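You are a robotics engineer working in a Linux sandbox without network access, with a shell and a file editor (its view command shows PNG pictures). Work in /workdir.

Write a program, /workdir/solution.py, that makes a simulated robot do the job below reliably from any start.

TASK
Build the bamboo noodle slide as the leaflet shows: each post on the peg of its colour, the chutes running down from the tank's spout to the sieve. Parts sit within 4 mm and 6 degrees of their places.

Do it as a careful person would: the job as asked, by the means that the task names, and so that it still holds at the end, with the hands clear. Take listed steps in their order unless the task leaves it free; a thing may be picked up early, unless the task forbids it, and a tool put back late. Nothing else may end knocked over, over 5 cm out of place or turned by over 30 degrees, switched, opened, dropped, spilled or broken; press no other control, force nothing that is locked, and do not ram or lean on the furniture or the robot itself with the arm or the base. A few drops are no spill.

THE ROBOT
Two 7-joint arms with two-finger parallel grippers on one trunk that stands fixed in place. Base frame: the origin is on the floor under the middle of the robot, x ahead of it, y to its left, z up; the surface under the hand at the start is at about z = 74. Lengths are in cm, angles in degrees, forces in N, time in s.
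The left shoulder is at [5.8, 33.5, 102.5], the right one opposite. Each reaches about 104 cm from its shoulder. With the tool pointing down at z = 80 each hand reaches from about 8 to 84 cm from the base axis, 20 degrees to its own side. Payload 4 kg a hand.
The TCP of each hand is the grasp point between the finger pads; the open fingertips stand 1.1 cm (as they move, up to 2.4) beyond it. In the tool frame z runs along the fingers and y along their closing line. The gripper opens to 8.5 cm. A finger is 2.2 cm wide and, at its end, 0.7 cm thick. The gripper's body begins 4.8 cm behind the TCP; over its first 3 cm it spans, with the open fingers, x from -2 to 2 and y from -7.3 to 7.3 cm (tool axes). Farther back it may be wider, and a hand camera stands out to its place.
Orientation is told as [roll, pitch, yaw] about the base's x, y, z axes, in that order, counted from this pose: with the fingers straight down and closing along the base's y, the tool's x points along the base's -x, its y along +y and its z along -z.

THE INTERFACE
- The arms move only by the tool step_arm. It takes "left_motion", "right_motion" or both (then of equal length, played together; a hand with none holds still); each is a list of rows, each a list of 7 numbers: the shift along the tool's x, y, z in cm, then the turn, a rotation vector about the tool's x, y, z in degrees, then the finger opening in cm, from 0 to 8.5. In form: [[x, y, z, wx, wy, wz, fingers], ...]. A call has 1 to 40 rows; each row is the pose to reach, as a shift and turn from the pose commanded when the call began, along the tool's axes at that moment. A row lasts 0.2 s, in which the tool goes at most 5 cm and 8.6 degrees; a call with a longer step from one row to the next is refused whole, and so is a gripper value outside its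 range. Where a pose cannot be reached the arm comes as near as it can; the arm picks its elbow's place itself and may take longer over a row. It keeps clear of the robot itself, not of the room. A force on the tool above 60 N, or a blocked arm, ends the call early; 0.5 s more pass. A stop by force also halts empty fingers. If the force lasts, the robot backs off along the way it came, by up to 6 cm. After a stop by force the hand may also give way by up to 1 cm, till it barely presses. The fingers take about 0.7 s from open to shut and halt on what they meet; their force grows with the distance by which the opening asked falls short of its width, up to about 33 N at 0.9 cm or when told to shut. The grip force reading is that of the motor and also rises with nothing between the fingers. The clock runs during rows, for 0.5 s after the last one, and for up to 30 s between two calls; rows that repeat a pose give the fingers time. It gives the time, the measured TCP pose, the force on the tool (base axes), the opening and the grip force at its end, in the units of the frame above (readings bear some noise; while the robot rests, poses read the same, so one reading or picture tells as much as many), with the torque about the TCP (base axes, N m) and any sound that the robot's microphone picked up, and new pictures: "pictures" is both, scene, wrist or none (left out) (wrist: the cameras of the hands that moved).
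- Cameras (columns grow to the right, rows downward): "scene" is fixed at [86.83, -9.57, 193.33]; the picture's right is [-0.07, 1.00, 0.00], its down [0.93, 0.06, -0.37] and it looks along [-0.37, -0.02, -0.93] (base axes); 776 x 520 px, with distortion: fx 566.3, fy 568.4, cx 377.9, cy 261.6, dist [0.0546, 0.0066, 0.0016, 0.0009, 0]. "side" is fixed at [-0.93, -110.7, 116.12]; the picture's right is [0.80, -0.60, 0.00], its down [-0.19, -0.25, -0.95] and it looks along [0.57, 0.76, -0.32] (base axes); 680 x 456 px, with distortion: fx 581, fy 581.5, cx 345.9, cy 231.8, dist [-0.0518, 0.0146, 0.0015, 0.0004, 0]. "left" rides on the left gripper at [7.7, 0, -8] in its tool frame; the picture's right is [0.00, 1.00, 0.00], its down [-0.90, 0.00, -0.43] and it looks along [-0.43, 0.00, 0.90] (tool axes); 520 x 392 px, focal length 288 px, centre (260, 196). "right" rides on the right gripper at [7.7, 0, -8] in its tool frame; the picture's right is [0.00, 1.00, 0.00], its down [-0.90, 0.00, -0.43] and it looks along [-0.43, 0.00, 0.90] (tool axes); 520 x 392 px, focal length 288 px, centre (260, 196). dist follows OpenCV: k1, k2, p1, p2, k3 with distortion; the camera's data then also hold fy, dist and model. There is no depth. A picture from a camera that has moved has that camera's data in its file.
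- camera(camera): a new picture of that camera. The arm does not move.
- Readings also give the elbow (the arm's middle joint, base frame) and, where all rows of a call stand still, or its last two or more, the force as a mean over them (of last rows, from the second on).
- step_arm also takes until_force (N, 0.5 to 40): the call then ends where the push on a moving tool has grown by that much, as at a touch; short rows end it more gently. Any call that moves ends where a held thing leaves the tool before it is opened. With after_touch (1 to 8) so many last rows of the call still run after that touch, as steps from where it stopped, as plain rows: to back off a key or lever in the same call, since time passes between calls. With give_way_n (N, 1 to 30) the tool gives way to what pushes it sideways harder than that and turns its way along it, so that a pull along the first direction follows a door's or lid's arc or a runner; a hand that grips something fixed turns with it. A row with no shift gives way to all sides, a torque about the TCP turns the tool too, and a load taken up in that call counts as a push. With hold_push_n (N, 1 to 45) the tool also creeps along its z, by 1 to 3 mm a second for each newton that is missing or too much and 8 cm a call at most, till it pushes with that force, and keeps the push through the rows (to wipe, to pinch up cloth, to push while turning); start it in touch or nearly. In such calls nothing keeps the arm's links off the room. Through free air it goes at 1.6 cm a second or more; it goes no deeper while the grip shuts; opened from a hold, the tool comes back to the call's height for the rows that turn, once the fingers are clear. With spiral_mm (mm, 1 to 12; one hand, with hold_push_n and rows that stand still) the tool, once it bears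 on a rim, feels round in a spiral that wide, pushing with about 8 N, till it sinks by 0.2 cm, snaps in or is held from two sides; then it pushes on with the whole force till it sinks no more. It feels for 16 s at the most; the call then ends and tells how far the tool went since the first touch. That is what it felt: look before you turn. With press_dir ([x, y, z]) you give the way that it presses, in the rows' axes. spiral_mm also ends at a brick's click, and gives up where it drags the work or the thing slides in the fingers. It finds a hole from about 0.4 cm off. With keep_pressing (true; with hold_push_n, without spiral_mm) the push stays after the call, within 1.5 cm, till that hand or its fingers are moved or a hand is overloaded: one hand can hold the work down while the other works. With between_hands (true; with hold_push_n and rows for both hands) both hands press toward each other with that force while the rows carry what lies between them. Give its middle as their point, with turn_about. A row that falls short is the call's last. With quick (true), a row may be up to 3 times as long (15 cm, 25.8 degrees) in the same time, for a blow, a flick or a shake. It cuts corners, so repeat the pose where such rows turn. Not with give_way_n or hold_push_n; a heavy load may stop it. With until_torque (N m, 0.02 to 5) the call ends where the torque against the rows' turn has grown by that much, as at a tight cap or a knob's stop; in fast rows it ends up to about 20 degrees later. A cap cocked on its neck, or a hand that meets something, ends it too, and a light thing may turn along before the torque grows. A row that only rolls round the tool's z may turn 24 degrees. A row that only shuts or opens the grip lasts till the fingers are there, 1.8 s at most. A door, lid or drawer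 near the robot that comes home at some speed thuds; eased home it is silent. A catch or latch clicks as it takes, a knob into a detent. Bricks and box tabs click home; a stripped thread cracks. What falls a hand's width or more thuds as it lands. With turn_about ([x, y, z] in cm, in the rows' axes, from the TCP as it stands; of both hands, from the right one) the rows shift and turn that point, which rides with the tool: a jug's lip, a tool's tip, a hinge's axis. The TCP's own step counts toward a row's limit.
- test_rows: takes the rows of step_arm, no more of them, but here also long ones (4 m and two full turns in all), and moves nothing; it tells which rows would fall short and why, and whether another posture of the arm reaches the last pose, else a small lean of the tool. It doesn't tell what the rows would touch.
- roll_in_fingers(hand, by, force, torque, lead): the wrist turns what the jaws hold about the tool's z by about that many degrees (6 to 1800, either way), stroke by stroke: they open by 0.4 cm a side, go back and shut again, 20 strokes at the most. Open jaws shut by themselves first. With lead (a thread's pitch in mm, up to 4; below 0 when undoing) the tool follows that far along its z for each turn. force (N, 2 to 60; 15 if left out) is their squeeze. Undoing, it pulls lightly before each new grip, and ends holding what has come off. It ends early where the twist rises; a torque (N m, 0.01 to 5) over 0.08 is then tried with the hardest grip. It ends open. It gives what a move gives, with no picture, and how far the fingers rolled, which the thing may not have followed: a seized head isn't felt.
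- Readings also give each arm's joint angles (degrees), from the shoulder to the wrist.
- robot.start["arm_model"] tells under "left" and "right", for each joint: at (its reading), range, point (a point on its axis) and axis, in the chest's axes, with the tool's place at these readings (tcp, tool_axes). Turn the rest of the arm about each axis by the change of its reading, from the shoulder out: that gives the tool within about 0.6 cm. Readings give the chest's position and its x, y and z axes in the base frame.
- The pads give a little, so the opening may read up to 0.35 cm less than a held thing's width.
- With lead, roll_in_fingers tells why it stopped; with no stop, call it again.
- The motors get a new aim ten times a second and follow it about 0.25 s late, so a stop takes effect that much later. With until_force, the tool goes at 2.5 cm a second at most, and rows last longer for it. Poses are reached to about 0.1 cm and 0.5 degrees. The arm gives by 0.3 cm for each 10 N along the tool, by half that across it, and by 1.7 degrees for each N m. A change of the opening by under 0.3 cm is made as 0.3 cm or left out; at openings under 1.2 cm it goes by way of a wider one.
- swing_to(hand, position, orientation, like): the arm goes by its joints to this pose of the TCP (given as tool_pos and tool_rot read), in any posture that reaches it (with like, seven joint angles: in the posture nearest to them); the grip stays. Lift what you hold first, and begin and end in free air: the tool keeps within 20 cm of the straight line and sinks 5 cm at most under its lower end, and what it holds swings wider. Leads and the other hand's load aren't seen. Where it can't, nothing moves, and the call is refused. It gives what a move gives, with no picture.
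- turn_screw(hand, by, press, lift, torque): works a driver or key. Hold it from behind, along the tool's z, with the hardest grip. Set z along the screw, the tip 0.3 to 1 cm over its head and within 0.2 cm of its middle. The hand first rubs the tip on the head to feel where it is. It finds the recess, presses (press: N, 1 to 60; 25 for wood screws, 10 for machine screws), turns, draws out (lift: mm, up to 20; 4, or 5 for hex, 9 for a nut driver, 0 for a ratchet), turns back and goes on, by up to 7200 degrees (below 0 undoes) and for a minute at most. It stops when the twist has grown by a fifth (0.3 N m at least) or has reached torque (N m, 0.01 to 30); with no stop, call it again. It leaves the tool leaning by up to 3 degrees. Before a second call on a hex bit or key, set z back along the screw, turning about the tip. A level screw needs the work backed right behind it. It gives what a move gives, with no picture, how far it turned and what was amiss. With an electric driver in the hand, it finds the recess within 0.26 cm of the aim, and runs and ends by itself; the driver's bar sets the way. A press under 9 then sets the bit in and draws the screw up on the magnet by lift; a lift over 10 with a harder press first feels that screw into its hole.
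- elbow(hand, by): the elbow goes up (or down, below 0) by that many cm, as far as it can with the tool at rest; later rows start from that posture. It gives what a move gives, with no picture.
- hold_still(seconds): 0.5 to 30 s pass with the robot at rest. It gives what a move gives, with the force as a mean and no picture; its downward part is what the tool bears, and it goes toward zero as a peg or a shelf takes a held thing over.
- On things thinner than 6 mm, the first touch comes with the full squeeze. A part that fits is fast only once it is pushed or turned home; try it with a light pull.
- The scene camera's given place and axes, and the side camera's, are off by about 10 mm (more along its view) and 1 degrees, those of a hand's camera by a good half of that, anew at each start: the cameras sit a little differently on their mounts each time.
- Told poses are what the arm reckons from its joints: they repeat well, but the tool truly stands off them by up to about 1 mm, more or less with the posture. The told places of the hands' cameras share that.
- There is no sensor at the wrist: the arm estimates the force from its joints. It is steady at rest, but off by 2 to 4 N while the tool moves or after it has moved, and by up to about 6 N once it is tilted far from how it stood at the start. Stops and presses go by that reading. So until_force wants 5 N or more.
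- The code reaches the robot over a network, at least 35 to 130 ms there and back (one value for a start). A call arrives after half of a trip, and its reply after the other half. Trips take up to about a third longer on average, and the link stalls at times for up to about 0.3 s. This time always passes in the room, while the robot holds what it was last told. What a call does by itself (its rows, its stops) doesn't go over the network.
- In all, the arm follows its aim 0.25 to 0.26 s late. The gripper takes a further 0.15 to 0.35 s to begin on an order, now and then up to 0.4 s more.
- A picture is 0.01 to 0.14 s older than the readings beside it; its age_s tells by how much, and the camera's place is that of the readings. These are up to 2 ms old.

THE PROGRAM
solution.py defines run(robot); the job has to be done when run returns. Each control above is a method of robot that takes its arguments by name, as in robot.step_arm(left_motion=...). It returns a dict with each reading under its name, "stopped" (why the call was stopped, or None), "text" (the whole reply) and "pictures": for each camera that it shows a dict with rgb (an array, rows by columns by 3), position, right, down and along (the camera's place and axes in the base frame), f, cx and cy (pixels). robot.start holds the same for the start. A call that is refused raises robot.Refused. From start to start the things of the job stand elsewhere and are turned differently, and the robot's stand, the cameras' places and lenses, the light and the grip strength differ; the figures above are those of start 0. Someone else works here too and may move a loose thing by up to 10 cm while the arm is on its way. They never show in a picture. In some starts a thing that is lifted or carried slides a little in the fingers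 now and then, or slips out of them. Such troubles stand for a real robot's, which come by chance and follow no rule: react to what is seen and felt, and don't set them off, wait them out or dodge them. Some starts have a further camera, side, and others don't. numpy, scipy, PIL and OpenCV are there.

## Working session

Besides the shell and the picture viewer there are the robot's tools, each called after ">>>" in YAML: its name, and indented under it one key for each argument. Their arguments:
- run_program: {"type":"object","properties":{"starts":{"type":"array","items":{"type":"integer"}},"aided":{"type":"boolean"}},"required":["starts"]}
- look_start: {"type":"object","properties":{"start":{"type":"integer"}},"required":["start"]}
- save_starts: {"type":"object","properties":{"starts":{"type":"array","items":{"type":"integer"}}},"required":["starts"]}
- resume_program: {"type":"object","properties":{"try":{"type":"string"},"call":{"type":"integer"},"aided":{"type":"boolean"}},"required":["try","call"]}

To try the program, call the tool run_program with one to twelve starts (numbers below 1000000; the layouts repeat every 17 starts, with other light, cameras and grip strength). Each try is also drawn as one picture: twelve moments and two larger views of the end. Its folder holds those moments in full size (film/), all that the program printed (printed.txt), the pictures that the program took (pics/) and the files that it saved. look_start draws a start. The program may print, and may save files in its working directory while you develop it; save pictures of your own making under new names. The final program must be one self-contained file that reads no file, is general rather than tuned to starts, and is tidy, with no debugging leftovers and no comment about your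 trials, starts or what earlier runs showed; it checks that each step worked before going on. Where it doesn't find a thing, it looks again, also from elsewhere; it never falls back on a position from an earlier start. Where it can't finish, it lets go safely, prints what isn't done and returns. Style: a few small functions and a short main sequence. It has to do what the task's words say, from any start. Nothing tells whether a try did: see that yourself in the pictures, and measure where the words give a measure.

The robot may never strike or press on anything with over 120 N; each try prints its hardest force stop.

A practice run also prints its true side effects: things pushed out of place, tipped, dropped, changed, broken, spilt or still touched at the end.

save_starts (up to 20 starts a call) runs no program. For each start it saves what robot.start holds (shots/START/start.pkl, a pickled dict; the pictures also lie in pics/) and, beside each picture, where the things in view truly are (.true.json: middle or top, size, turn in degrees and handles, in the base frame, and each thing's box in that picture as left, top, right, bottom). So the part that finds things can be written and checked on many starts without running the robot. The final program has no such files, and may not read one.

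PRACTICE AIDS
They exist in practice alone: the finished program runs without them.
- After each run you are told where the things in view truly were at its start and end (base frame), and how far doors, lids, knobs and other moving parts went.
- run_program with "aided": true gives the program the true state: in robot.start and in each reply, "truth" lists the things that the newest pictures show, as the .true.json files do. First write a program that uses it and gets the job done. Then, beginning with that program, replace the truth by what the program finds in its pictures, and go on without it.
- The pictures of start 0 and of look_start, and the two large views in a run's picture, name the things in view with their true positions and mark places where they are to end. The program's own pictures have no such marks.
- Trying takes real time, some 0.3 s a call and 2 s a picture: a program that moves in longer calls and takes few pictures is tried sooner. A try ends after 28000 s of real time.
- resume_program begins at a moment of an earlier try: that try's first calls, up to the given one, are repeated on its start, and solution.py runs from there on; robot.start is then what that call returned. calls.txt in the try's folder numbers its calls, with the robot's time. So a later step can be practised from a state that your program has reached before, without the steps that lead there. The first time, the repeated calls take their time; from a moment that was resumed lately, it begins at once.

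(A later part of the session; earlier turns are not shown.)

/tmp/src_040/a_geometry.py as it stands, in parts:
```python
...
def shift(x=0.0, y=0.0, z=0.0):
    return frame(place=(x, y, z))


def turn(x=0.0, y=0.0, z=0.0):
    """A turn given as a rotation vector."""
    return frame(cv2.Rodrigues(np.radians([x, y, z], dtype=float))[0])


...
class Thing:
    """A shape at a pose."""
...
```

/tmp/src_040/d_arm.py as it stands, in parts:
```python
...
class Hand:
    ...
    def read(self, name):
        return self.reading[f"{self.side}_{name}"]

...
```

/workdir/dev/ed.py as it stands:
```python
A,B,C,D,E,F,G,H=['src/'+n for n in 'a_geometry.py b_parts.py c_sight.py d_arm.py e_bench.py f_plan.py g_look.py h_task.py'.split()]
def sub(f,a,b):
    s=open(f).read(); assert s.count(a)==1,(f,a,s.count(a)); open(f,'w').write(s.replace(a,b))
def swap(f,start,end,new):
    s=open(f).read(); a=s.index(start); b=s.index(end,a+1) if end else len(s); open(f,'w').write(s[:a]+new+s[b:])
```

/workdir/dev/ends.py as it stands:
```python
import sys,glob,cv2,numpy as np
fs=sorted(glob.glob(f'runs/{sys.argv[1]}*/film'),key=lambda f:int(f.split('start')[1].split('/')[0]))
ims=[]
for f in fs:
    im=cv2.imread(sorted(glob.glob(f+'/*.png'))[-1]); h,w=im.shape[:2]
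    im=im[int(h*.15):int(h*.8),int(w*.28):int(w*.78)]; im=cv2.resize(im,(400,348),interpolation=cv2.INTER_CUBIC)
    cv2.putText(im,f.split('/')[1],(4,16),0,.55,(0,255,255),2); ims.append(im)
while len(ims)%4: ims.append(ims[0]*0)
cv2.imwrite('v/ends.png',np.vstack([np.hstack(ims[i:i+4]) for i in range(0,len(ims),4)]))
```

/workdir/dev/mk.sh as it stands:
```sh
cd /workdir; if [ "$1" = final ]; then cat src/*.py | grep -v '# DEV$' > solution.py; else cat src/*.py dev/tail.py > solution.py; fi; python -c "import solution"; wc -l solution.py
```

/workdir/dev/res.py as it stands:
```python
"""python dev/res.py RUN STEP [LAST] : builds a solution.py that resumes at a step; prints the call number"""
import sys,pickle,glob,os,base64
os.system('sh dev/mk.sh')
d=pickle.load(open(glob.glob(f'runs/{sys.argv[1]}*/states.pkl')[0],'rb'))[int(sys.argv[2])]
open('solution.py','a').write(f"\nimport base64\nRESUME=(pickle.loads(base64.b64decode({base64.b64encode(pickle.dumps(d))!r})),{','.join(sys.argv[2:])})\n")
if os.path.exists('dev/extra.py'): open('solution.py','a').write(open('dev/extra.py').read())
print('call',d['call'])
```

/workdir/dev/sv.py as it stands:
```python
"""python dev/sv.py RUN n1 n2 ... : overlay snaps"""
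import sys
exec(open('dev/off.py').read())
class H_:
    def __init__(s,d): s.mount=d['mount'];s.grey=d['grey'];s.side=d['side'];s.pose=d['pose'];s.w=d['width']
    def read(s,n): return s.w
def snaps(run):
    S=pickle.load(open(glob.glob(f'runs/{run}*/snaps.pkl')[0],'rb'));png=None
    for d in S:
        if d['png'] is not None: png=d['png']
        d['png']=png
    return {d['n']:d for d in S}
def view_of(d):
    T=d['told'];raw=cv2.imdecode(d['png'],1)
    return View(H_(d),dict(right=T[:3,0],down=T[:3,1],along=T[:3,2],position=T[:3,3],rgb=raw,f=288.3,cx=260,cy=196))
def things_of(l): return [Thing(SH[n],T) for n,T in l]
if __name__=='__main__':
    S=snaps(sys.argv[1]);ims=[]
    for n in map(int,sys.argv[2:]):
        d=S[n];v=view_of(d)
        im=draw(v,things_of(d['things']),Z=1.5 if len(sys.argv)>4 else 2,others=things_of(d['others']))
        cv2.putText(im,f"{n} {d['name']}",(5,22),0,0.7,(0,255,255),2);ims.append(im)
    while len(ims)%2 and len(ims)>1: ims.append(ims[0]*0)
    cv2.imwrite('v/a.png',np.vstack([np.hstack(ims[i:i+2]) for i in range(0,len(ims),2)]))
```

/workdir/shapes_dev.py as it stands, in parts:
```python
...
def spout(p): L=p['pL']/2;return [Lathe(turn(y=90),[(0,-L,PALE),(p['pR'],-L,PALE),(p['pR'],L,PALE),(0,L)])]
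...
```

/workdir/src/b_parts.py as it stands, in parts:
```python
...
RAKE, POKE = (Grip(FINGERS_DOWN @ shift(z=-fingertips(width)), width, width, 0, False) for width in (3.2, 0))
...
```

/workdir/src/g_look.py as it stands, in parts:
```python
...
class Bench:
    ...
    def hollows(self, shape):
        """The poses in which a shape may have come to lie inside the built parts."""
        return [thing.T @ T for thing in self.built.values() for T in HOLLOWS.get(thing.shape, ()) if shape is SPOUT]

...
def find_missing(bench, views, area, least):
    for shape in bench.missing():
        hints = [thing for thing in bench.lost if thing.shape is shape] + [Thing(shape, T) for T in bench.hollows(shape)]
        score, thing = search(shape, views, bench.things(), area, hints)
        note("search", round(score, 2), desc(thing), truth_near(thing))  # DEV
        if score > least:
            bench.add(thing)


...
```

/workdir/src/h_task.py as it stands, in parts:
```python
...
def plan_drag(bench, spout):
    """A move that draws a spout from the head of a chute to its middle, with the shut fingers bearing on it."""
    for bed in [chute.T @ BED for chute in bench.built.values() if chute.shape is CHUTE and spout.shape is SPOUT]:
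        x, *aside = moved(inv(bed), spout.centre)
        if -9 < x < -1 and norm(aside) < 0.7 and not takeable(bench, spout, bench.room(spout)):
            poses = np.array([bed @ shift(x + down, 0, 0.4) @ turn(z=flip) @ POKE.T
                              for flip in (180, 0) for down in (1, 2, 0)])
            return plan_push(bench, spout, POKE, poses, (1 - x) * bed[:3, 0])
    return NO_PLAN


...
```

View /workdir/v/a.png

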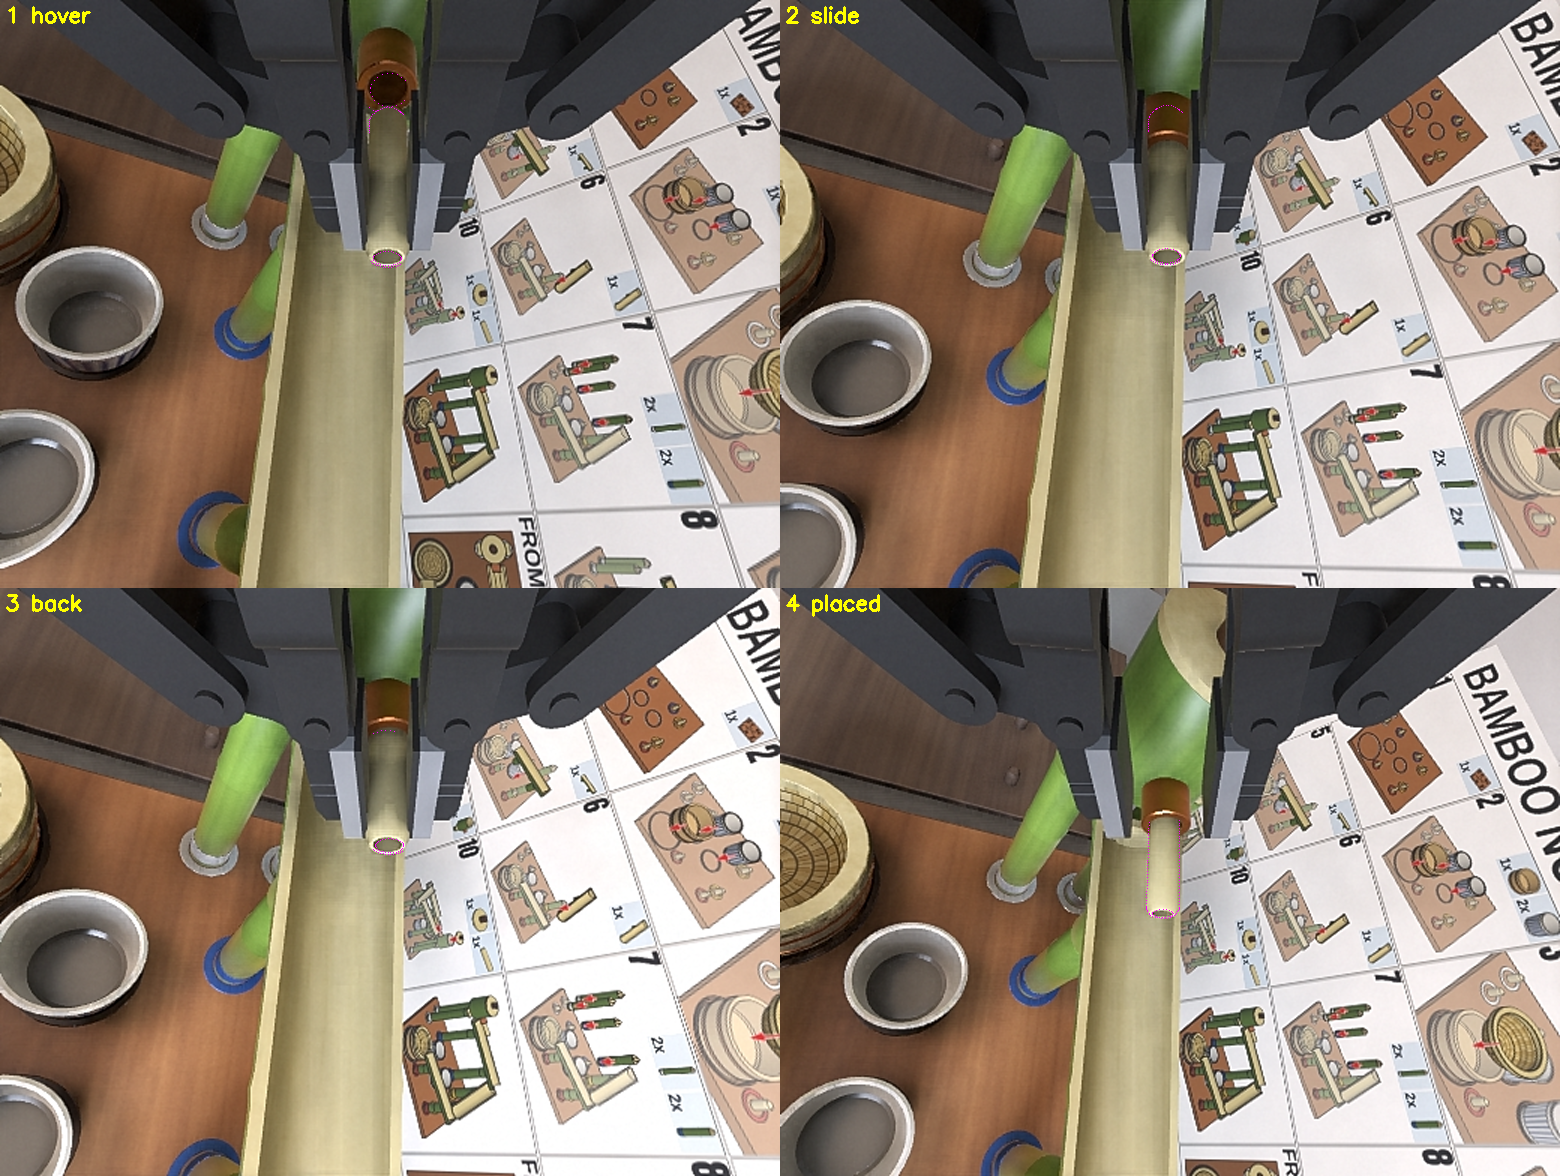

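```bash
cd /workdir && python dev/stage74.py drop; python -c "import solution"
```

```text
2075 solution.py
call 283
```

>>> resume_program:
  try: "040_start74"
  call: 297

```text
start 74: the program ran to its end; ended at 928 s after 69 calls; force stops 0; side effects: none; picture: runs/042_start74/film.png
truly, at the start (base frame, cm): noodle slide base middle [46.6, -23.3, 75.7], turned -90.0 degrees; red-banded bamboo post middle [47.5, -2.7, 77.3], turned 106.0 degrees; red-banded bamboo post middle [33.0, 22.4, 75.2], turned -3.0 degrees; yellow-banded bamboo post middle [51.0, 4.2, 79.2], turned -90.0 degrees; yellow-banded bamboo post middle [74.9, 17.2, 78.4], turned -128.0 degrees; blue-banded bamboo post middle [51.0, 10.4, 81.1], turned -90.0 degrees; blue-banded bamboo post middle [57.8, 10.4, 81.1], turned -90.0 degrees; white-banded bamboo post middle [51.0, 16.6, 82.8], turned -90.0 degrees; white-banded bamboo post middle [57.8, 16.6, 82.8], turned -90.0 degrees; bamboo chute middle [46.9, -55.1, 77.2], turned 92.0 degrees; bamboo chute middle [53.7, -54.8, 77.2], turned 92.0 degrees; bamboo chute middle [60.5, -54.6, 77.2], turned -88.0 degrees; bamboo water tank middle [39.5, 21.9, 78.5], turned -4.0 degrees; cane spout middle [63.5, 23.6, 74.6], turned 13.0 degrees; tank lid middle [55.0, 25.6, 75.3], turned 148.0 degrees; striped dipping cup middle [40.7, 2.6, 77.1], turned 171.0 degrees
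truly, at the end (base frame, cm): noodle slide base middle [46.6, -23.3, 75.7], turned -90.0 degrees; red-banded bamboo post middle [37.4, -32.4, 78.1], turned 120.0 degrees; red-banded bamboo post middle [37.5, -21.4, 78.1], turned -134.0 degrees; yellow-banded bamboo post middle [53.0, -33.9, 80.0], turned -90.0 degrees; yellow-banded bamboo post middle [42.0, -33.8, 80.0], turned 172.0 degrees; blue-banded bamboo post middle [54.8, -18.4, 81.9], turned -91.0 degrees; blue-banded bamboo post middle [54.8, -29.4, 81.9], turned 76.0 degrees; white-banded bamboo post middle [52.2, -11.2, 83.6], turned -90.0 degrees; white-banded bamboo post middle [57.5, -11.2, 83.6], turned -90.0 degrees; bamboo chute middle [37.4, -27.0, 82.0], turned 90.0 degrees; bamboo chute middle [47.5, -33.9, 85.8], turned 180.0 degrees; bamboo chute middle [54.8, -23.8, 89.6], turned -90.0 degrees; bamboo water tank middle [54.8, -12.0, 94.6], turned -90.0 degrees; cane spout middle [54.8, -16.7, 93.9], turned 90.0 degrees; tank lid middle [54.9, -11.2, 99.2], turned 88.0 degrees; striped dipping cup middle [47.2, -19.6, 77.9], turned 168.0 degrees
Trying again: the spout does not sit in its place.
The slide is built.
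```

```bash
cd /workdir; grep -v travel runs/042_start74/log.txt | cut -c1-200 | head -70
```

```text
[297 0s] hover [-0.   -0.    0.11  0.09 -0.14 -0.13]
[298 0s] hover #1 spout [ 55.   -19.21  93.91] yaw -0.8 tilt 89.9 
[300 734s] back #2 spout [ 54.95 -17.89  94.06] yaw -0.8 tilt 89.9 
[302 737s] STAGED
[303 737s] placed #3 17 0.16 [-0.01  0.02 -0.   -0.    0.   -0.04] [-0.01  0.02 -0.  ] spout [ 55.01 -16.49  94.02] yaw 60.4 tilt 90.0 
[308 752s] placed #4 17 0.21 [-0.44 -0.25 -0.25 -0.89 -0.06 -1.82] [-0.44 -0.25 -0.25] spout [ 54.58 -16.75  93.77] yaw -87.4 tilt 89.1 
[308 752s] TROUBLE 0 the spout does not sit in its place
[316 775s] search 0.51 spout [ 54.74 -18.91  90.64] yaw 91.2 tilt 94.8 
[316 775s] STEP 17
[316 775s] plan 17 right 10.4 spout [ 54.74 -18.91  90.64] yaw 91.2 tilt 94.8 [ 54.91 -19.11  93.48   4.    -0.01  89.87] [ 54.9  -24.84  93.08   4.    -0.01  89.87] False
[318 796s] measure #5 0.54 [ 0.04  0.05 -0.    0.1  -0.   -0.03] spout [ 54.78 -18.86  90.64] yaw 91.2 tilt 94.9 
[319 799s] roll None [ 0.   -0.04 -0.04  0.2   0.1   0.17] [0.  0.9 1.5]
[320 804s] rolled None [-0.01 -0.04 -0.01  0.1   0.1   0.27] [-1.1  2.8 -0.5]
[327 820s] search 0.55 spout [ 54.73 -20.3   90.53] yaw 92.9 tilt 94.2 
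[327 820s] plan 17 left 15.8 spout [ 54.73 -20.3   90.53] yaw 92.9 tilt 94.2 [ 54.38 -20.46  92.84   3.19 -29.8  177.76] [ 44.35   6.    77.55   0.     0.   180.  ] True
[330 843s] measure #6 0.76 [ 0.07  0.19 -0.   -0.02 -0.    0.05] spout [ 54.79 -20.11  90.53] yaw 93.0 tilt 94.1 
[332 847s] grasp None 5.21 5.2 35.8 [-0.07 -0.23 -0.04 -0.17  0.19  0.39]
[337 859s] load #7 0.6 [-0.02 -0.11 -0.02  0.19 -0.18 -0.39] 5.21 spout [43.51  6.03 77.73] yaw -179.6 tilt 90.0 
[339 862s] down [-0.03  0.02  0.01 -0.08 -0.1  -0.04]
[342 865s] plan 17 right 0.0 spout [43.57  6.03 75.39] yaw 179.7 tilt 90.0 [ 43.57   7.23  77.46  -0.    -0.09 269.7 ] [ 55.   -17.71  96.09   0.    -0.    89.19] False
[345 878s] measure #8 0.6 [ 0.06 -0.3   0.   -0.   -0.   -0.03] spout [43.63  5.73 75.39] yaw 179.7 tilt 90.0 
[347 882s] grasp None 1.15 1.2 35.9 [-0.11  0.33 -0.03  0.    0.11 -0.  ]
[350 890s] load #9 0.52 [-0.07 -0.   -0.03  0.   -0.22 -0.39] 1.15 spout [ 61.94 -15.07  95.13] yaw -0.2 tilt 90.0 
[350 890s] site #10 0.39 [-0.14 -0.22  0.   -0.    0.    0.18] base [ 46.55 -23.43  75.71] yaw -90.0 tilt 0.0 
[350 890s] support #11 0.46 [-0.15 -0.03 -0.   -0.   -0.    1.12] tank [ 54.8  -11.98  94.6 ] yaw -89.5 tilt 0.0 
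[353 898s] slide #12 0.1 1.35 [-0.2 -0.1 -0.9] [ 0.05  0.06  0.2  -0.28 -0.41 -0.13] spout [ 54.91 -16.71  94.22] yaw -0.1 tilt 90.3 
[357 902s] placed #13 17 0.53 [-0.04 -0.1  -0.    0.    0.   -0.32] [-0.04 -0.1  -0.  ] spout [ 54.8  -16.86  94.02] yaw 65.3 tilt 90.0 
[365 918s] placed #14 1 0.51 [-0.01 -0.04 -0.   -0.    0.   -0.  ] [-0.05 -0.03 -0.  ] cup [ 47.14 -19.66  77.88] yaw -90.2 tilt 0.0 
[365 918s] placed #15 2 0.54 [-0.03 -0.01 -0.    0.   -0.   -0.  ] [-0.06 -0.04 -0.  ] cup [ 46.09 -27.47  77.88] yaw -90.2 tilt 0.0 
[365 918s] placed #16 3 0.66 [ 0.06 -0.03  0.    0.   -0.    0.  ] [ 0.08 -0.02  0.  ] sieve [ 39.1  -14.16  78.95] yaw -90.2 tilt 0.0 
[365 918s] placed #17 8 0.57 [ 0.01 -0.01 -0.   -0.   -0.    0.17] [ 0.    0.04 -0.  ] chute [ 37.39 -26.97  82.07] yaw 89.9 tilt 0.0 
[365 918s] placed #18 9 0.66 [ 0.03  0.03 -0.   -0.    0.    0.2 ] [ 0.04  0.05 -0.  ] chute [ 47.46 -33.89  85.87] yaw 179.9 tilt 0.0 
[365 918s] placed #19 14 0.65 [-0.    0.12 -0.   -0.   -0.   -0.11] [-0.02  0.1  -0.  ] chute [ 54.77 -23.89  89.67] yaw -90.2 tilt 0.0 
[365 918s] placed #20 16 0.66 [-0.01 -0.03 -0.   -0.    0.    0.  ] [ 0.03 -0.03 -0.  ] lid [ 54.84 -11.24  99.29] yaw -90.2 tilt 0.0 
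[365 918s] placed #21 17 0.55 [-0.04  0.15 -0.16  3.29  0.02 -0.66] [-0.07  0.06 -0.16] spout [ 54.77 -16.75  93.86] yaw 90.0 tilt 93.3 
[366 928s] cpu 33.42873522
```

```bash
cd /workdir && sed -i 's/bed @ shift(x + down, 0, 0.4)/bed @ shift(x + down, 0, 0.27)/' src/h_task.py && python dev/stage74.py drop; sh dev/tr.sh 040_start69 8 6 210
```

```text
2075 solution.py
call 283
[221 548s] support #68 0.57 [-0.05 -0.06 -0.    0.   -0.    0.  ] blue post [ 58.93 -30.75  81.9 ] yaw -89.1 tilt 0.0 
[223 555s] touch True -0.06 [-0.9  0.   1.7] [ 0.02 -0.03 -0.06  0.22  0.07  0.12]
[224 555s] load #69 0.69 [-0.03 -0.   -0.04  0.44 -0.12 -0.05] 4.16 chute [ 58.86 -25.29  89.65] yaw -89.1 tilt 0.5 
[224 555s] legs [-0.03 -0.05 -0.01  0.   -0.05 -0.03]
[227 559s] placed #70 14 0.71 [-0.04 -0.05 -0.    0.    0.   -0.01] [-0.04 -0.05 -0.  ] chute [ 58.81 -25.28  89.67] yaw -89.3 tilt 0.0 
[227 559s] STEP 15
[227 559s] plan 15 left 0.6 tank [60.4  27.01 78.  ] yaw 54.0 tilt 0.0 [ 59.89  26.12  80.92  19.89  -2.08 264.04] [ 58.53 -12.28  97.52 -17.2  -10.2  120.66] False
[231 573s] measure #71 0.1 [ -0.06  -0.96  -0.18  -1.     7.94 178.67] tank [59.32 25.09 77.86] yaw -127.2 tilt 5.1 
[231 573s] TROUBLE 15 things have moved
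[237 589s] search 0.54 tank [55.25 30.12 78.04] yaw 55.3 tilt 0.5 
[237 589s] plan 15 left 1.9 tank [55.25 30.12 78.  ] yaw 55.3 tilt 0.0 [ 54.66  29.26  80.92  16.44 -11.38  55.31] [ 58.65 -12.25  97.52 -20.    -0.23 270.66] False
[239 595s] measure #72 0.73 [-0.01  0.01  0.    0.   -0.   -1.36] tank [55.26 30.11 78.  ] yaw 53.9 tilt 0.0 
[241 600s] grasp None 5.64 5.78 39.2 [ 0.03 -0.1   0.01 -0.24 -0.17  1.1 ]
[244 610s] load #73 0.61 [  1.41   0.03   1.98   3.37 -17.43   2.83] 5.73 tank [ 56.15 -14.67  96.1 ] yaw -93.4 tilt 17.3 
[244 610s] site #74 0.41 [ 0.1   0.02 -0.    0.   -0.    0.05] base [ 50.73 -24.82  75.7 ] yaw -89.1 tilt 0.0 
[244 610s] support #75 0.37 [-0.01 -0.02 -0.    0.   -0.    0.  ] white post [ 61.34 -12.44  83.6 ] yaw -89.1 tilt 0.0 
[244 610s] support #76 0.34 [-0.02  0.02 -0.    0.   -0.    0.  ] white post [ 56.11 -12.47  83.6 ] yaw -89.1 tilt 0.0 
[244 610s] TROUBLE 15 the tank cannot be placed in this grip
[248 628s] load #77 0.68 [-0.05  0.05  0.02 -0.08 -0.27  0.22] 5.73 tank [48.09 26.49 80.49] yaw -0.6 tilt 0.3 
[250 632s] down [-0.08  0.05 -0.08 -0.21 -0.21  0.01]
[253 636s] plan 15 right 1.4 tank [48.03 26.56 78.  ] yaw 0.4 tilt 0.0 [ 47.15  26.33  80.92  19.35  -5.05 255.37] [ 58.51 -12.4   97.52  -5.08 -19.34 165.29] False
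[256 650s] measure #78 0.7 [-0.15 -0.13  0.    0.   -0.   -0.06] tank [47.88 26.43 78.  ] yaw 0.3 tilt 0.0 
[258 654s] grasp None 5.68 5.78 41.1 [ 0.09  0.18  0.02 -0.03  0.3  -0.03]
[260 659s] travel right [ 52.82  -9.2  100.9 ] stopped in row 8 (right hand): the held thing left the tool; the commanded pose is now the measured one [  7.21 -18.68  15.9    0.54  -5.85 -47.39] [ 43.4  39.6  -
[260 659s] TROUBLE 15 the right hand was stopped on its way
[267 685s] search 0.4 tank [46.63 17.39 78.86] yaw -27.6 tilt 0.6 
[267 685s] plan 15 right 1.5 tank [46.63 17.39 78.8 ] yaw -27.6 tilt 0.0 [ 45.91  17.77  81.76  -0.    -0.   317.4 ] [ 58.73 -12.45  97.56   0.    -0.   255.29] False
[270 703s] measure #79 0.64 [-0.16 -0.14  0.    0.    0.   -0.37] tank [46.47 17.25 78.8 ] yaw -28.0 tilt 0.0 
[272 708s] grasp None 5.8 5.78 41.6 [ 0.13  0.12 -0.01  0.08 -0.21  0.1 ]
[275 716s] load #80 0.57 [ 0.05  0.08 -0.01  0.12  0.52 -2.55] 5.75 tank [ 56.48 -17.22  97.91] yaw -87.4 tilt 0.6 
[275 716s] site #81 0.45 [-0.1  -0.05 -0.    0.    0.    0.01] base [ 50.63 -24.87  75.7 ] yaw -89.1 tilt 0.0 
```

>>> resume_program:
  try: "040_start74"
  call: 297

```text
start 74: the program ran to its end; ended at 928 s after 67 calls; force stops 0; side effects: none; picture: runs/043_start74/film.png
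truly, at the start (base frame, cm): noodle slide base middle [46.6, -23.3, 75.7], turned -90.0 degrees; red-banded bamboo post middle [47.5, -2.7, 77.3], turned 106.0 degrees; red-banded bamboo post middle [33.0, 22.4, 75.2], turned -3.0 degrees; yellow-banded bamboo post middle [51.0, 4.2, 79.2], turned -90.0 degrees; yellow-banded bamboo post middle [74.9, 17.2, 78.4], turned -128.0 degrees; blue-banded bamboo post middle [51.0, 10.4, 81.1], turned -90.0 degrees; blue-banded bamboo post middle [57.8, 10.4, 81.1], turned -90.0 degrees; white-banded bamboo post middle [51.0, 16.6, 82.8], turned -90.0 degrees; white-banded bamboo post middle [57.8, 16.6, 82.8], turned -90.0 degrees; bamboo chute middle [46.9, -55.1, 77.2], turned 92.0 degrees; bamboo chute middle [53.7, -54.8, 77.2], turned 92.0 degrees; bamboo chute middle [60.5, -54.6, 77.2], turned -88.0 degrees; bamboo water tank middle [39.5, 21.9, 78.5], turned -4.0 degrees; cane spout middle [63.5, 23.6, 74.6], turned 13.0 degrees; tank lid middle [55.0, 25.6, 75.3], turned 148.0 degrees; striped dipping cup middle [40.7, 2.6, 77.1], turned 171.0 degrees
truly, at the end (base frame, cm): noodle slide base middle [46.6, -23.3, 75.7], turned -90.0 degrees; red-banded bamboo post middle [37.4, -32.4, 78.1], turned 120.0 degrees; red-banded bamboo post middle [37.5, -21.4, 78.1], turned -134.0 degrees; yellow-banded bamboo post middle [53.0, -33.9, 80.0], turned -90.0 degrees; yellow-banded bamboo post middle [42.0, -33.8, 80.0], turned 172.0 degrees; blue-banded bamboo post middle [54.8, -18.4, 81.9], turned -90.0 degrees; blue-banded bamboo post middle [54.8, -29.4, 81.9], turned 77.0 degrees; white-banded bamboo post middle [52.3, -11.2, 83.6], turned -90.0 degrees; white-banded bamboo post middle [57.5, -11.2,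 83.6], turned -90.0 degrees; bamboo chute middle [37.4, -27.0, 82.0], turned 90.0 degrees; bamboo chute middle [47.5, -33.9, 85.8], turned 180.0 degrees; bamboo chute middle [54.8, -23.9, 89.6], turned -90.0 degrees; bamboo water tank middle [54.8, -12.0, 94.6], turned -90.0 degrees; cane spout middle [54.8, -16.7, 93.9], turned -89.0 degrees; tank lid middle [54.9, -11.1, 99.2], turned 88.0 degrees; striped dipping cup middle [47.2, -19.6, 77.9], turned 168.0 degrees
Trying again: the spout does not sit in its place.
The slide is built.
```

```bash
cd /workdir; grep -v travel runs/043_start74/log.txt | cut -c1-200 | sed -n 8,28p
```

```text
[315 774s] search 0.49 spout [ 54.75 -18.91  90.64] yaw 90.7 tilt 94.8 
[315 774s] STEP 17
[315 774s] plan 17 right 10.5 spout [ 54.75 -18.91  90.64] yaw 90.7 tilt 94.8 [ 54.91 -19.1   93.35   4.    -0.01  89.87] [ 54.9  -24.84  92.95   4.    -0.01  89.87] False
[317 794s] measure #5 0.55 [ 0.05  0.04 -0.    0.18 -0.   -0.02] spout [ 54.8  -18.87  90.64] yaw 90.7 tilt 94.9 
[318 797s] roll None [-0.08 -0.05 -0.17 -0.2  -0.1   0.26] [-0.5  1.6  3. ]
[319 802s] rolled None [-0.19 -0.2  -0.4  -0.5   0.1   0.18] [0.1 2.6 7. ]
[326 818s] search 0.54 spout [ 54.74 -20.56  90.52] yaw 88.2 tilt 93.7 
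[326 818s] plan 17 left 15.3 spout [ 54.74 -20.56  90.52] yaw 88.2 tilt 93.7 [ 54.38 -20.71  92.83   3.38 -30.14  -0.9 ] [ 42.65   6.    77.55   0.     0.   180.  ] True
[329 842s] measure #6 0.76 [ 0.15  0.1   0.02  0.2   0.01 -0.19] spout [ 54.89 -20.46  90.54] yaw 88.2 tilt 93.9 
[331 846s] grasp None 5.21 5.2 36.0 [-0.19 -0.11 -0.08 -0.21  0.15  0.23]
[335 856s] load #7 0.55 [ 0.02 -0.02 -0.04  0.03  0.24 -0.03] 5.21 spout [43.5   6.1  77.94] yaw 0.6 tilt 89.6 
[337 860s] down [ 0.07  0.01  0.09 -0.17  0.09 -0.14]
[340 863s] plan 17 right 0.0 spout [43.71  6.05 75.39] yaw 0.1 tilt 90.0 [ 43.72   7.25  77.46  -0.     0.09 270.06] [ 55.   -17.71  96.09   0.    -0.    89.19] False
[343 876s] measure #8 0.59 [ 0.07 -0.3   0.   -0.    0.   -0.05] spout [43.79  5.75 75.39] yaw 0.0 tilt 90.0 
[345 880s] grasp None 1.15 1.2 35.6 [-0.14  0.31 -0.13 -0.    0.29 -0.34]
[348 888s] load #9 0.57 [-0.07  0.01 -0.03 -0.   -0.33 -0.6 ] 1.15 spout [ 61.86 -15.26  95.05] yaw 178.8 tilt 90.6 
[348 888s] site #10 0.41 [-0.13 -0.24  0.   -0.    0.    0.12] base [ 46.56 -23.43  75.71] yaw -90.1 tilt 0.0 
[348 888s] support #11 0.45 [-0.15 -0.02 -0.   -0.   -0.    1.23] tank [ 54.82 -11.99  94.6 ] yaw -89.5 tilt 0.0 
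[351 895s] slide #12 0.1 1.5 [ 1.1 -1.  -0.4] [ 0.    0.14  0.1  -0.26 -0.19  0.27] spout [ 54.87 -16.64  94.11] yaw -178.7 tilt 89.7 
[355 899s] placed #13 17 0.55 [-0.02 -0.12 -0.    0.    0.    0.06] [-0.02 -0.12 -0.  ] spout [ 54.84 -16.89  94.02] yaw 58.9 tilt 90.0 
[363 918s] placed #14 1 0.5 [-0.01 -0.06 -0.    0.    0.   -0.  ] [-0.05 -0.05 -0.  ] cup [ 47.14 -19.7   77.88] yaw -90.2 tilt 0.0 
```

```bash
cd /workdir && cat > /tmp/e2.py <<'EOF'
exec(open('dev/ed.py').read())
sub(H, '''            poses = np.array([bed @ shift(x + down, 0, 0.27) @ turn(z=flip) @ POKE.T
                              for flip in (180, 0) for down in (1, 2, 0)])
''', '''            spout.T = bed @ shift(x) @ turn(y=90)
            poses = np.array([bed @ shift(x + down, 0, 0.33) @ turn(z=flip) @ POKE.T
                              for flip in (180, 0) for down in (0, 1, 2)])
''')
sub(G, '''        hints = [thing for thing in bench.lost if thing.shape is shape] + [Thing(shape, T) for T in bench.hollows(shape)]
''', '''        hints = [thing for thing in bench.lost if thing.shape is shape]
        hints += [Thing(shape, T) for T in bench.hollows(shape)]
''')
EOF
python /tmp/e2.py; for r in runs/038_* runs/040_* runs/030_*; do echo -n "$(basename $r) "; grep -A14 -E "plan 15 .* tank" $r/log.txt | grep -E "plan 15|grasp|load #|left the tool" | sed -E 's/^\[[^]]*\] //' | awk '/^plan/{n=split($0,a,/[][]/); split(a[4],p," "); printf "| tilt %.0f ", sqrt(p[4]^2+p[5]^2)} /^grasp/{printf "w %s ", $3} /^load/{split($0,a,/[][]/); split(a[2],p," "); printf "slid %.1f/%.0f ", sqrt(p[1]^2+p[2]^2+p[3]^2), sqrt(p[4]^2+p[5]^2)} /left the tool/{printf "OUT "}'; echo; done; echo; grep -l "left the tool" runs/0[234]*/log.txt | while read f; do echo -n "$f: "; grep -B8 "left the tool" $f | grep -E "measure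 #" | awk '{print $(NF-8),$(NF-7),$(NF-6)}' | tr '\n' ';'; echo; done
```

```text
038_start57 | tilt 0 w 5.77 slid 0.2/0 
038_start58 | tilt 18 w 5.81 slid 0.1/0 
038_start59 | tilt 0 w 5.79 slid 0.1/0 
038_start60 | tilt 0 | tilt 0 w 5.75 slid 0.1/1 
038_start61 | tilt 0 w 5.75 slid 0.1/1 
038_start62 | tilt 20 w 5.8 slid 0.2/0 
038_start63 | tilt 0 w 5.8 OUT | tilt 12 w 5.65 slid 0.2/0 | tilt 0 w 5.8 slid 0.1/0 
038_start64 | tilt 20 w 5.76 slid 0.2/0 
038_start65 | tilt 20 w 5.71 slid 0.1/0 
038_start66 | tilt 0 w 5.81 slid 0.1/0 
038_start67 | tilt 7 w 5.73 slid 0.1/0 
038_start68 | tilt 17 w 5.72 slid 0.2/0 
040_start69 | tilt 20 | tilt 20 w 5.64 slid 2.4/18 slid 0.1/0 | tilt 20 w 5.68 OUT | tilt 0 w 5.8 slid 0.1/1 
040_start70 | tilt 0 w 5.77 slid 0.1/0 
040_start71 | tilt 20 w 5.75 slid 0.1/0 
040_start72 | tilt 0 w 5.76 slid 0.2/0 
040_start73 | tilt 20 w 5.76 slid 0.1/0 
040_start74 | tilt 0 w 5.8 slid 0.1/0 
040_start75 | tilt 0 w 5.71 slid 0.0/0 
040_start76 | tilt 0 w 5.8 slid 0.1/0 
040_start77 | tilt 0 w 5.81 slid 0.1/0 
040_start78 | tilt 0 w 5.76 slid 0.1/1 
040_start79 | tilt 20 w 5.8 slid 0.1/0 
040_start80 | tilt 0 w 5.8 slid 0.0/0 
030_start45 | tilt 20 w 5.81 slid 0.1/0 
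030_start46 | tilt 0 w 5.79 slid 0.2/0 
030_start47 
030_start48 | tilt 20 w 5.74 slid 0.0/0 
030_start49 | tilt 0 w 5.8 slid 0.0/0 
030_start50 | tilt 7 w 5.71 slid 0.1/0 
030_start51 | tilt 17 w 5.72 slid 0.1/0 
030_start52 | tilt 20 w 5.71 slid 0.3/0 
030_start53 | tilt 0 w 5.72 slid 0.1/1 
030_start54 
030_start55 | tilt 0 w 5.81 slid 0.1/0 
030_start56 | tilt 20 w 5.77 slid 2.4/1 | tilt 20 w 5.81 | tilt 20 w 5.77 slid 0.2/1 

runs/020_start16/log.txt: 93.6 tilt 0.0;
runs/023_start17/log.txt: tub [ 36.36;
runs/023_start19/log.txt: -162.7 tilt 90.0;
runs/023_start21/log.txt: ] cup [44.88;
runs/025_start21/log.txt: sieve [ 34.7;4.7 tilt 0.0;-7.7 tilt 6.6;
runs/025_start26/log.txt: -180.0 tilt 0.0;
runs/026_start32/log.txt: tank [47.49 9.35;chute [ 48.85;chute [ 49.02;
runs/026_start33/log.txt: chute [ 60.57;
runs/027_start32/log.txt: 0.54] spout [69.69;
runs/029_start42/log.txt: tub [ 34.97;sieve [ 35.12;
runs/030_start47/log.txt: post [56.04 20.25;
runs/030_start49/log.txt: post [65.81 19.13;post [62.55 21.57;
runs/030_start50/log.txt: chute [ 60.58;
runs/030_start54/log.txt: 
runs/038_start63/log.txt: tank [71.48 25.31;
runs/040_start69/log.txt: tank [47.88 26.43;
```

```bash
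cd /workdir && python dev/ends.py 040
```

```text
(no output)
```

View /workdir/v/ends.png

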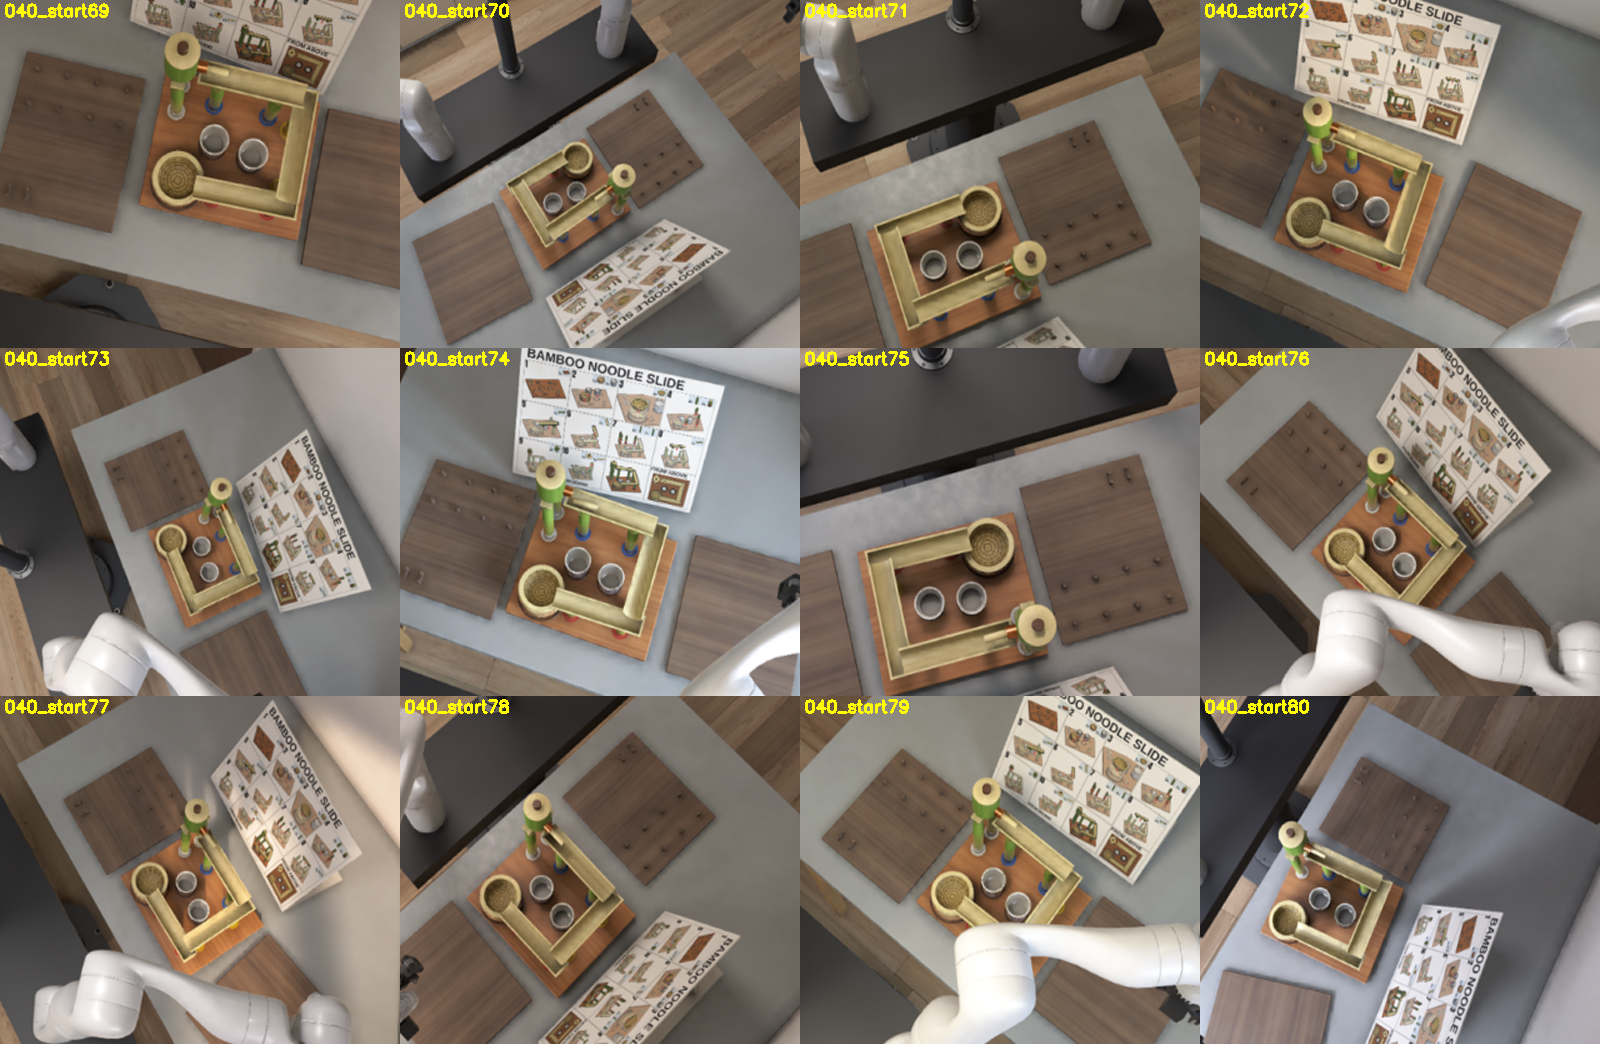

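```bash
cd /workdir && python dev/stage74.py drop; python -c "import solution"
```

```text
2077 solution.py
call 283
```

>>> resume_program:
  try: "040_start74"
  call: 297

```text
start 74: the program ran to its end; ended at 1357 s after 219 calls; force stops 0; side effects: none; picture: runs/044_start74/film.png
truly, at the start (base frame, cm): noodle slide base middle [46.6, -23.3, 75.7], turned -90.0 degrees; red-banded bamboo post middle [47.5, -2.7, 77.3], turned 106.0 degrees; red-banded bamboo post middle [33.0, 22.4, 75.2], turned -3.0 degrees; yellow-banded bamboo post middle [51.0, 4.2, 79.2], turned -90.0 degrees; yellow-banded bamboo post middle [74.9, 17.2, 78.4], turned -128.0 degrees; blue-banded bamboo post middle [51.0, 10.4, 81.1], turned -90.0 degrees; blue-banded bamboo post middle [57.8, 10.4, 81.1], turned -90.0 degrees; white-banded bamboo post middle [51.0, 16.6, 82.8], turned -90.0 degrees; white-banded bamboo post middle [57.8, 16.6, 82.8], turned -90.0 degrees; bamboo chute middle [46.9, -55.1, 77.2], turned 92.0 degrees; bamboo chute middle [53.7, -54.8, 77.2], turned 92.0 degrees; bamboo chute middle [60.5, -54.6, 77.2], turned -88.0 degrees; bamboo water tank middle [39.5, 21.9, 78.5], turned -4.0 degrees; cane spout middle [63.5, 23.6, 74.6], turned 13.0 degrees; tank lid middle [55.0, 25.6, 75.3], turned 148.0 degrees; striped dipping cup middle [40.7, 2.6, 77.1], turned 171.0 degrees
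truly, at the end (base frame, cm): noodle slide base middle [46.6, -23.3, 75.7], turned -90.0 degrees; red-banded bamboo post middle [37.4, -32.4, 78.1], turned 120.0 degrees; red-banded bamboo post middle [37.5, -21.4, 78.1], turned -134.0 degrees; yellow-banded bamboo post middle [53.0, -33.9, 80.0], turned -90.0 degrees; yellow-banded bamboo post middle [42.0, -33.8, 80.0], turned 172.0 degrees; blue-banded bamboo post middle [54.9, -18.1, 82.0], turned -96.0 degrees; blue-banded bamboo post middle [54.8, -29.4, 81.9], turned 70.0 degrees; white-banded bamboo post middle [52.3, -11.2, 83.6], turned -90.0 degrees; white-banded bamboo post middle [57.5, -11.2, 83.6], turned -90.0 degrees; bamboo chute middle [37.4, -27.0, 82.0], turned 90.0 degrees; bamboo chute middle [47.5, -33.9, 85.8], turned 180.0 degrees; bamboo chute middle [55.5, -23.1, 90.2], turned -86.0 degrees; bamboo water tank middle [54.9, -12.0, 94.6], turned -90.0 degrees; cane spout middle [55.2, -16.7, 90.7], turned -86.0 degrees; tank lid middle [54.9, -11.1, 99.2], turned 90.0 degrees; striped dipping cup middle [47.2, -19.6, 77.9], turned 168.0 degrees
Trying again: the spout does not sit in its place.
Trying again: the spout cannot be reached.
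Trying again: things have moved.
Trying again: things have moved.
Trying again: things have moved.
Trying again: things have moved.
Trying again: the fingers missed the spout.
Trying again: things have moved.
Stopped: the spout could not be put in its place.
Not in place: spout.
```

```bash
cd /workdir; grep -v travel runs/044_start74/log.txt | cut -c1-200 | sed -n 8,22p; sh dev/mk.sh
```

```text
[316 775s] search 0.29 spout [ 38.96 -32.56  86.19] yaw -2.6 tilt 95.4 
[343 829s] search 0.48 spout [ 54.72 -17.58  90.76] yaw 87.0 tilt 95.5 
[343 829s] STEP 17
[343 829s] plan 17 right 10.2 spout [ 54.91 -17.58  90.76] yaw 89.9 tilt 94.0 [ 54.91 -17.77  93.5    4.    -0.01  89.87] [ 54.9  -24.84  93.01   4.    -0.01  89.87] False
[346 850s] measure #5 0.55 [-0.17 -0.   -0.    0.36  0.01 -0.35] spout [ 54.74 -17.58  90.75] yaw 89.7 tilt 94.4 
[347 853s] roll None [ 0.16  0.08 -0.11 -0.3  -0.2   0.35] [-1.8  0.3  3.1]
[348 859s] rolled None [ 0.09  0.13 -0.06 -0.3  -0.3   0.45] [-1.   1.8 -1.1]
[355 875s] search 0.27 spout [ 50.34 -33.    86.91] yaw -3.3 tilt 93.7 
[382 930s] search 0.41 spout [ 54.59 -18.15  91.24] yaw 88.7 tilt 91.7 
[382 930s] plan 17 right 9.9 spout [ 54.91 -18.11  90.72] yaw 89.9 tilt 94.0 [ 54.91 -18.31  93.47   4.    -0.01  89.87] [ 54.9  -24.84  93.01   4.    -0.01  89.87] False
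[385 953s] measure #6 0.54 [-0.14  0.01 -0.    0.21 -0.05  1.37] spout [ 54.77 -18.1   90.72] yaw 90.6 tilt 94.2 
[386 956s] roll None [ 0.15  0.   -0.12 -0.1  -0.   -1.13] [-0.1  0.9  0.7]
[387 961s] rolled None [ 0.1   0.02 -0.02 -0.1  -0.   -1.13] [-0.1  1.8 -1.2]
[395 981s] search 0.3 spout [ 49.03 -32.43  87.68] yaw 160.4 tilt 83.7 
[395 981s] TROUBLE 17 the spout cannot be reached
2077 solution.py
```

```bash
cd /workdir && grep -v travel runs/044_start74/log.txt | cut -c1-190 | sed -n 22,70p; python dev/sv.py 044_start74 5 6 7 8
```

```text
[395 981s] TROUBLE 17 the spout cannot be reached
[401 1013s] search 0.27 spout [ 50.33 -33.52  86.91] yaw -0.4 tilt 95.0 
[430 1077s] search 0.49 spout [ 54.76 -17.98  90.8 ] yaw -124.6 tilt 89.3 
[430 1077s] plan 17 right 10.2 spout [ 54.91 -17.97  90.73] yaw 89.9 tilt 94.0 [ 54.91 -18.16  93.48   4.    -0.01  89.87] [ 54.9  -24.84  93.01   4.    -0.01  89.87] False
[433 1101s] measure #7 0.53 [-0.16 -0.1  -0.03  0.97  0.01  0.08] spout [ 54.75 -18.07  90.7 ] yaw 90.0 tilt 95.0 
[434 1104s] roll None [ 0.17  0.24 -0.09 -0.9   0.1  -0.12] [-1.   0.5  3.9]
[435 1109s] rolled None [ 0.17  0.25 -0.05 -0.9   0.1  -0.12] [-0.4  0.9  0.2]
[442 1125s] search 0.46 spout [ 54.71 -18.23  90.63] yaw 85.0 tilt 93.3 
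[442 1125s] plan 17 right 9.9 spout [ 54.91 -18.24  90.71] yaw 89.9 tilt 94.0 [ 54.91 -18.43  93.46   4.    -0.01  89.87] [ 54.9  -24.84  93.01   4.    -0.01  89.87] False
[444 1145s] measure #8 0.52 [-0.05 -0.02 -0.    0.34 -0.01  0.22] spout [ 54.86 -18.26  90.71] yaw 90.0 tilt 94.3 
[445 1148s] roll None [ 0.01  0.05 -0.11 -0.2   0.3   0.19] [ 0.5 -0.5  1.9]
[446 1153s] rolled None [ 0.01  0.08  0.02 -0.3   0.3   0.19] [-0.3  2.1 -0.3]
[453 1169s] search 0.49 spout [ 54.85 -17.46  90.76] yaw -41.7 tilt 89.5 
[453 1169s] plan 17 right 9.9 spout [ 54.91 -17.46  90.77] yaw 89.9 tilt 94.0 [ 54.91 -17.65  93.51   4.    -0.01  89.87] [ 54.9  -24.84  93.01   4.    -0.01  89.87] False
[456 1187s] measure #9 0.54 [ 0.07  0.06  0.   -0.23 -0.09  2.68] spout [ 54.99 -17.4   90.77] yaw 91.2 tilt 93.8 
[457 1190s] roll None [-0.06 -0.08 -0.19 -0.01  0.5  -2.8 ] [1.9 0.5 3.9]
[458 1196s] rolled None [-0.   -0.13 -0.05 -0.01  0.5  -2.8 ] [0.7 1.3 0.6]
[465 1213s] search 0.38 spout [ 55.03 -31.7   90.55] yaw 91.5 tilt 107.3 
[465 1213s] plan 17 right 7.4 spout [ 55.03 -31.7   90.55] yaw 91.5 tilt 107.3 [ 55.61 -32.25  92.59  14.8   15.45 190.81] [ 47.5  -52.56  77.48  15.    -0.    90.  ] True
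[467 1228s] measure #10 0.32 [-0.62  1.6   0.62  2.7   0.49 -0.64] spout [ 54.42 -30.1   91.17] yaw 92.0 tilt 110.0 
[467 1228s] TROUBLE 17 things have moved
[467 1228s] plan 17 right 7.4 spout [ 54.42 -30.1   91.17] yaw 92.0 tilt 110.0 [ 54.21 -29.2   93.9    5.27  -1.3  277.54] [ 54.99 -18.31  96.27  15.    -0.21  89.19] False
[469 1232s] measure #11 0.34 [ 0.13 -1.83 -0.62 -4.41 -0.09 -3.37] spout [ 54.55 -31.93  90.56] yaw 88.4 tilt 105.6 
[469 1232s] TROUBLE 17 things have moved
[469 1232s] plan 17 right 10.7 spout [ 54.55 -31.93  90.56] yaw 88.4 tilt 105.6 [ 55.1  -32.46  92.6   14.21  14.68 186.51] [ 47.5  -51.44  77.48 -15.    -0.    90.  ] True
[471 1238s] measure #12 0.3 [-0.05  1.88  0.71  2.29  0.6  -3.42] spout [ 54.49 -30.05  91.26] yaw 87.3 tilt 108.0 
[471 1238s] TROUBLE 17 things have moved
[471 1238s] plan 17 right 6.2 spout [ 54.49 -30.05  91.26] yaw 87.3 tilt 108.0 [ 54.43 -29.03  93.96   2.98  -1.09 270.77] [ 54.99 -18.31  96.27  15.    -0.21  89.19] False
[473 1244s] measure #13 0.28 [-0.03 -1.14  0.1  -2.79 -0.36  2.05] spout [ 54.46 -31.18  91.37] yaw 87.7 tilt 105.2 
[473 1244s] TROUBLE 17 things have moved
[473 1244s] plan 17 right 5.3 spout [ 54.46 -31.18  91.37] yaw 87.7 tilt 105.2 [ 54.34 -30.04  94.01   0.24  -1.39 272.85] [ 54.99 -18.31  96.27  15.    -0.21  89.19] False
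[475 1248s] measure #14 0.3 [ 0.03 -0.01  0.01 -0.34 -0.12  0.84] spout [ 54.49 -31.19  91.37] yaw 88.1 tilt 104.8 
[477 1252s] grasp None 0.36 1.2 31.0 [ 0.03 -0.02 -0.07  0.44  0.53 -0.55]
[479 1255s] TROUBLE 17 the fingers missed the spout
[485 1271s] search 0.29 spout [ 40.34 -33.31  86.23] yaw -8.0 tilt 103.4 
[512 1326s] search 0.31 spout [ 55.22 -19.83  90.62] yaw 94.0 tilt 97.3 
[512 1326s] plan 17 left 20.4 spout [ 55.22 -19.83  90.62] yaw 94.0 tilt 97.3 [ 54.12 -20.17  92.88   8.04 -44.61  -0.03] [ 43.33  10.    77.9    0.    15.   180.  ] True
[515 1350s] measure #15 0.31 [ 0.09  2.09  0.31 -3.55 -0.35  3.07] spout [ 55.31 -17.74  90.93] yaw 97.0 tilt 93.7 
[515 1350s] TROUBLE 17 things have moved
[516 1357s] cpu 145.711711758
```

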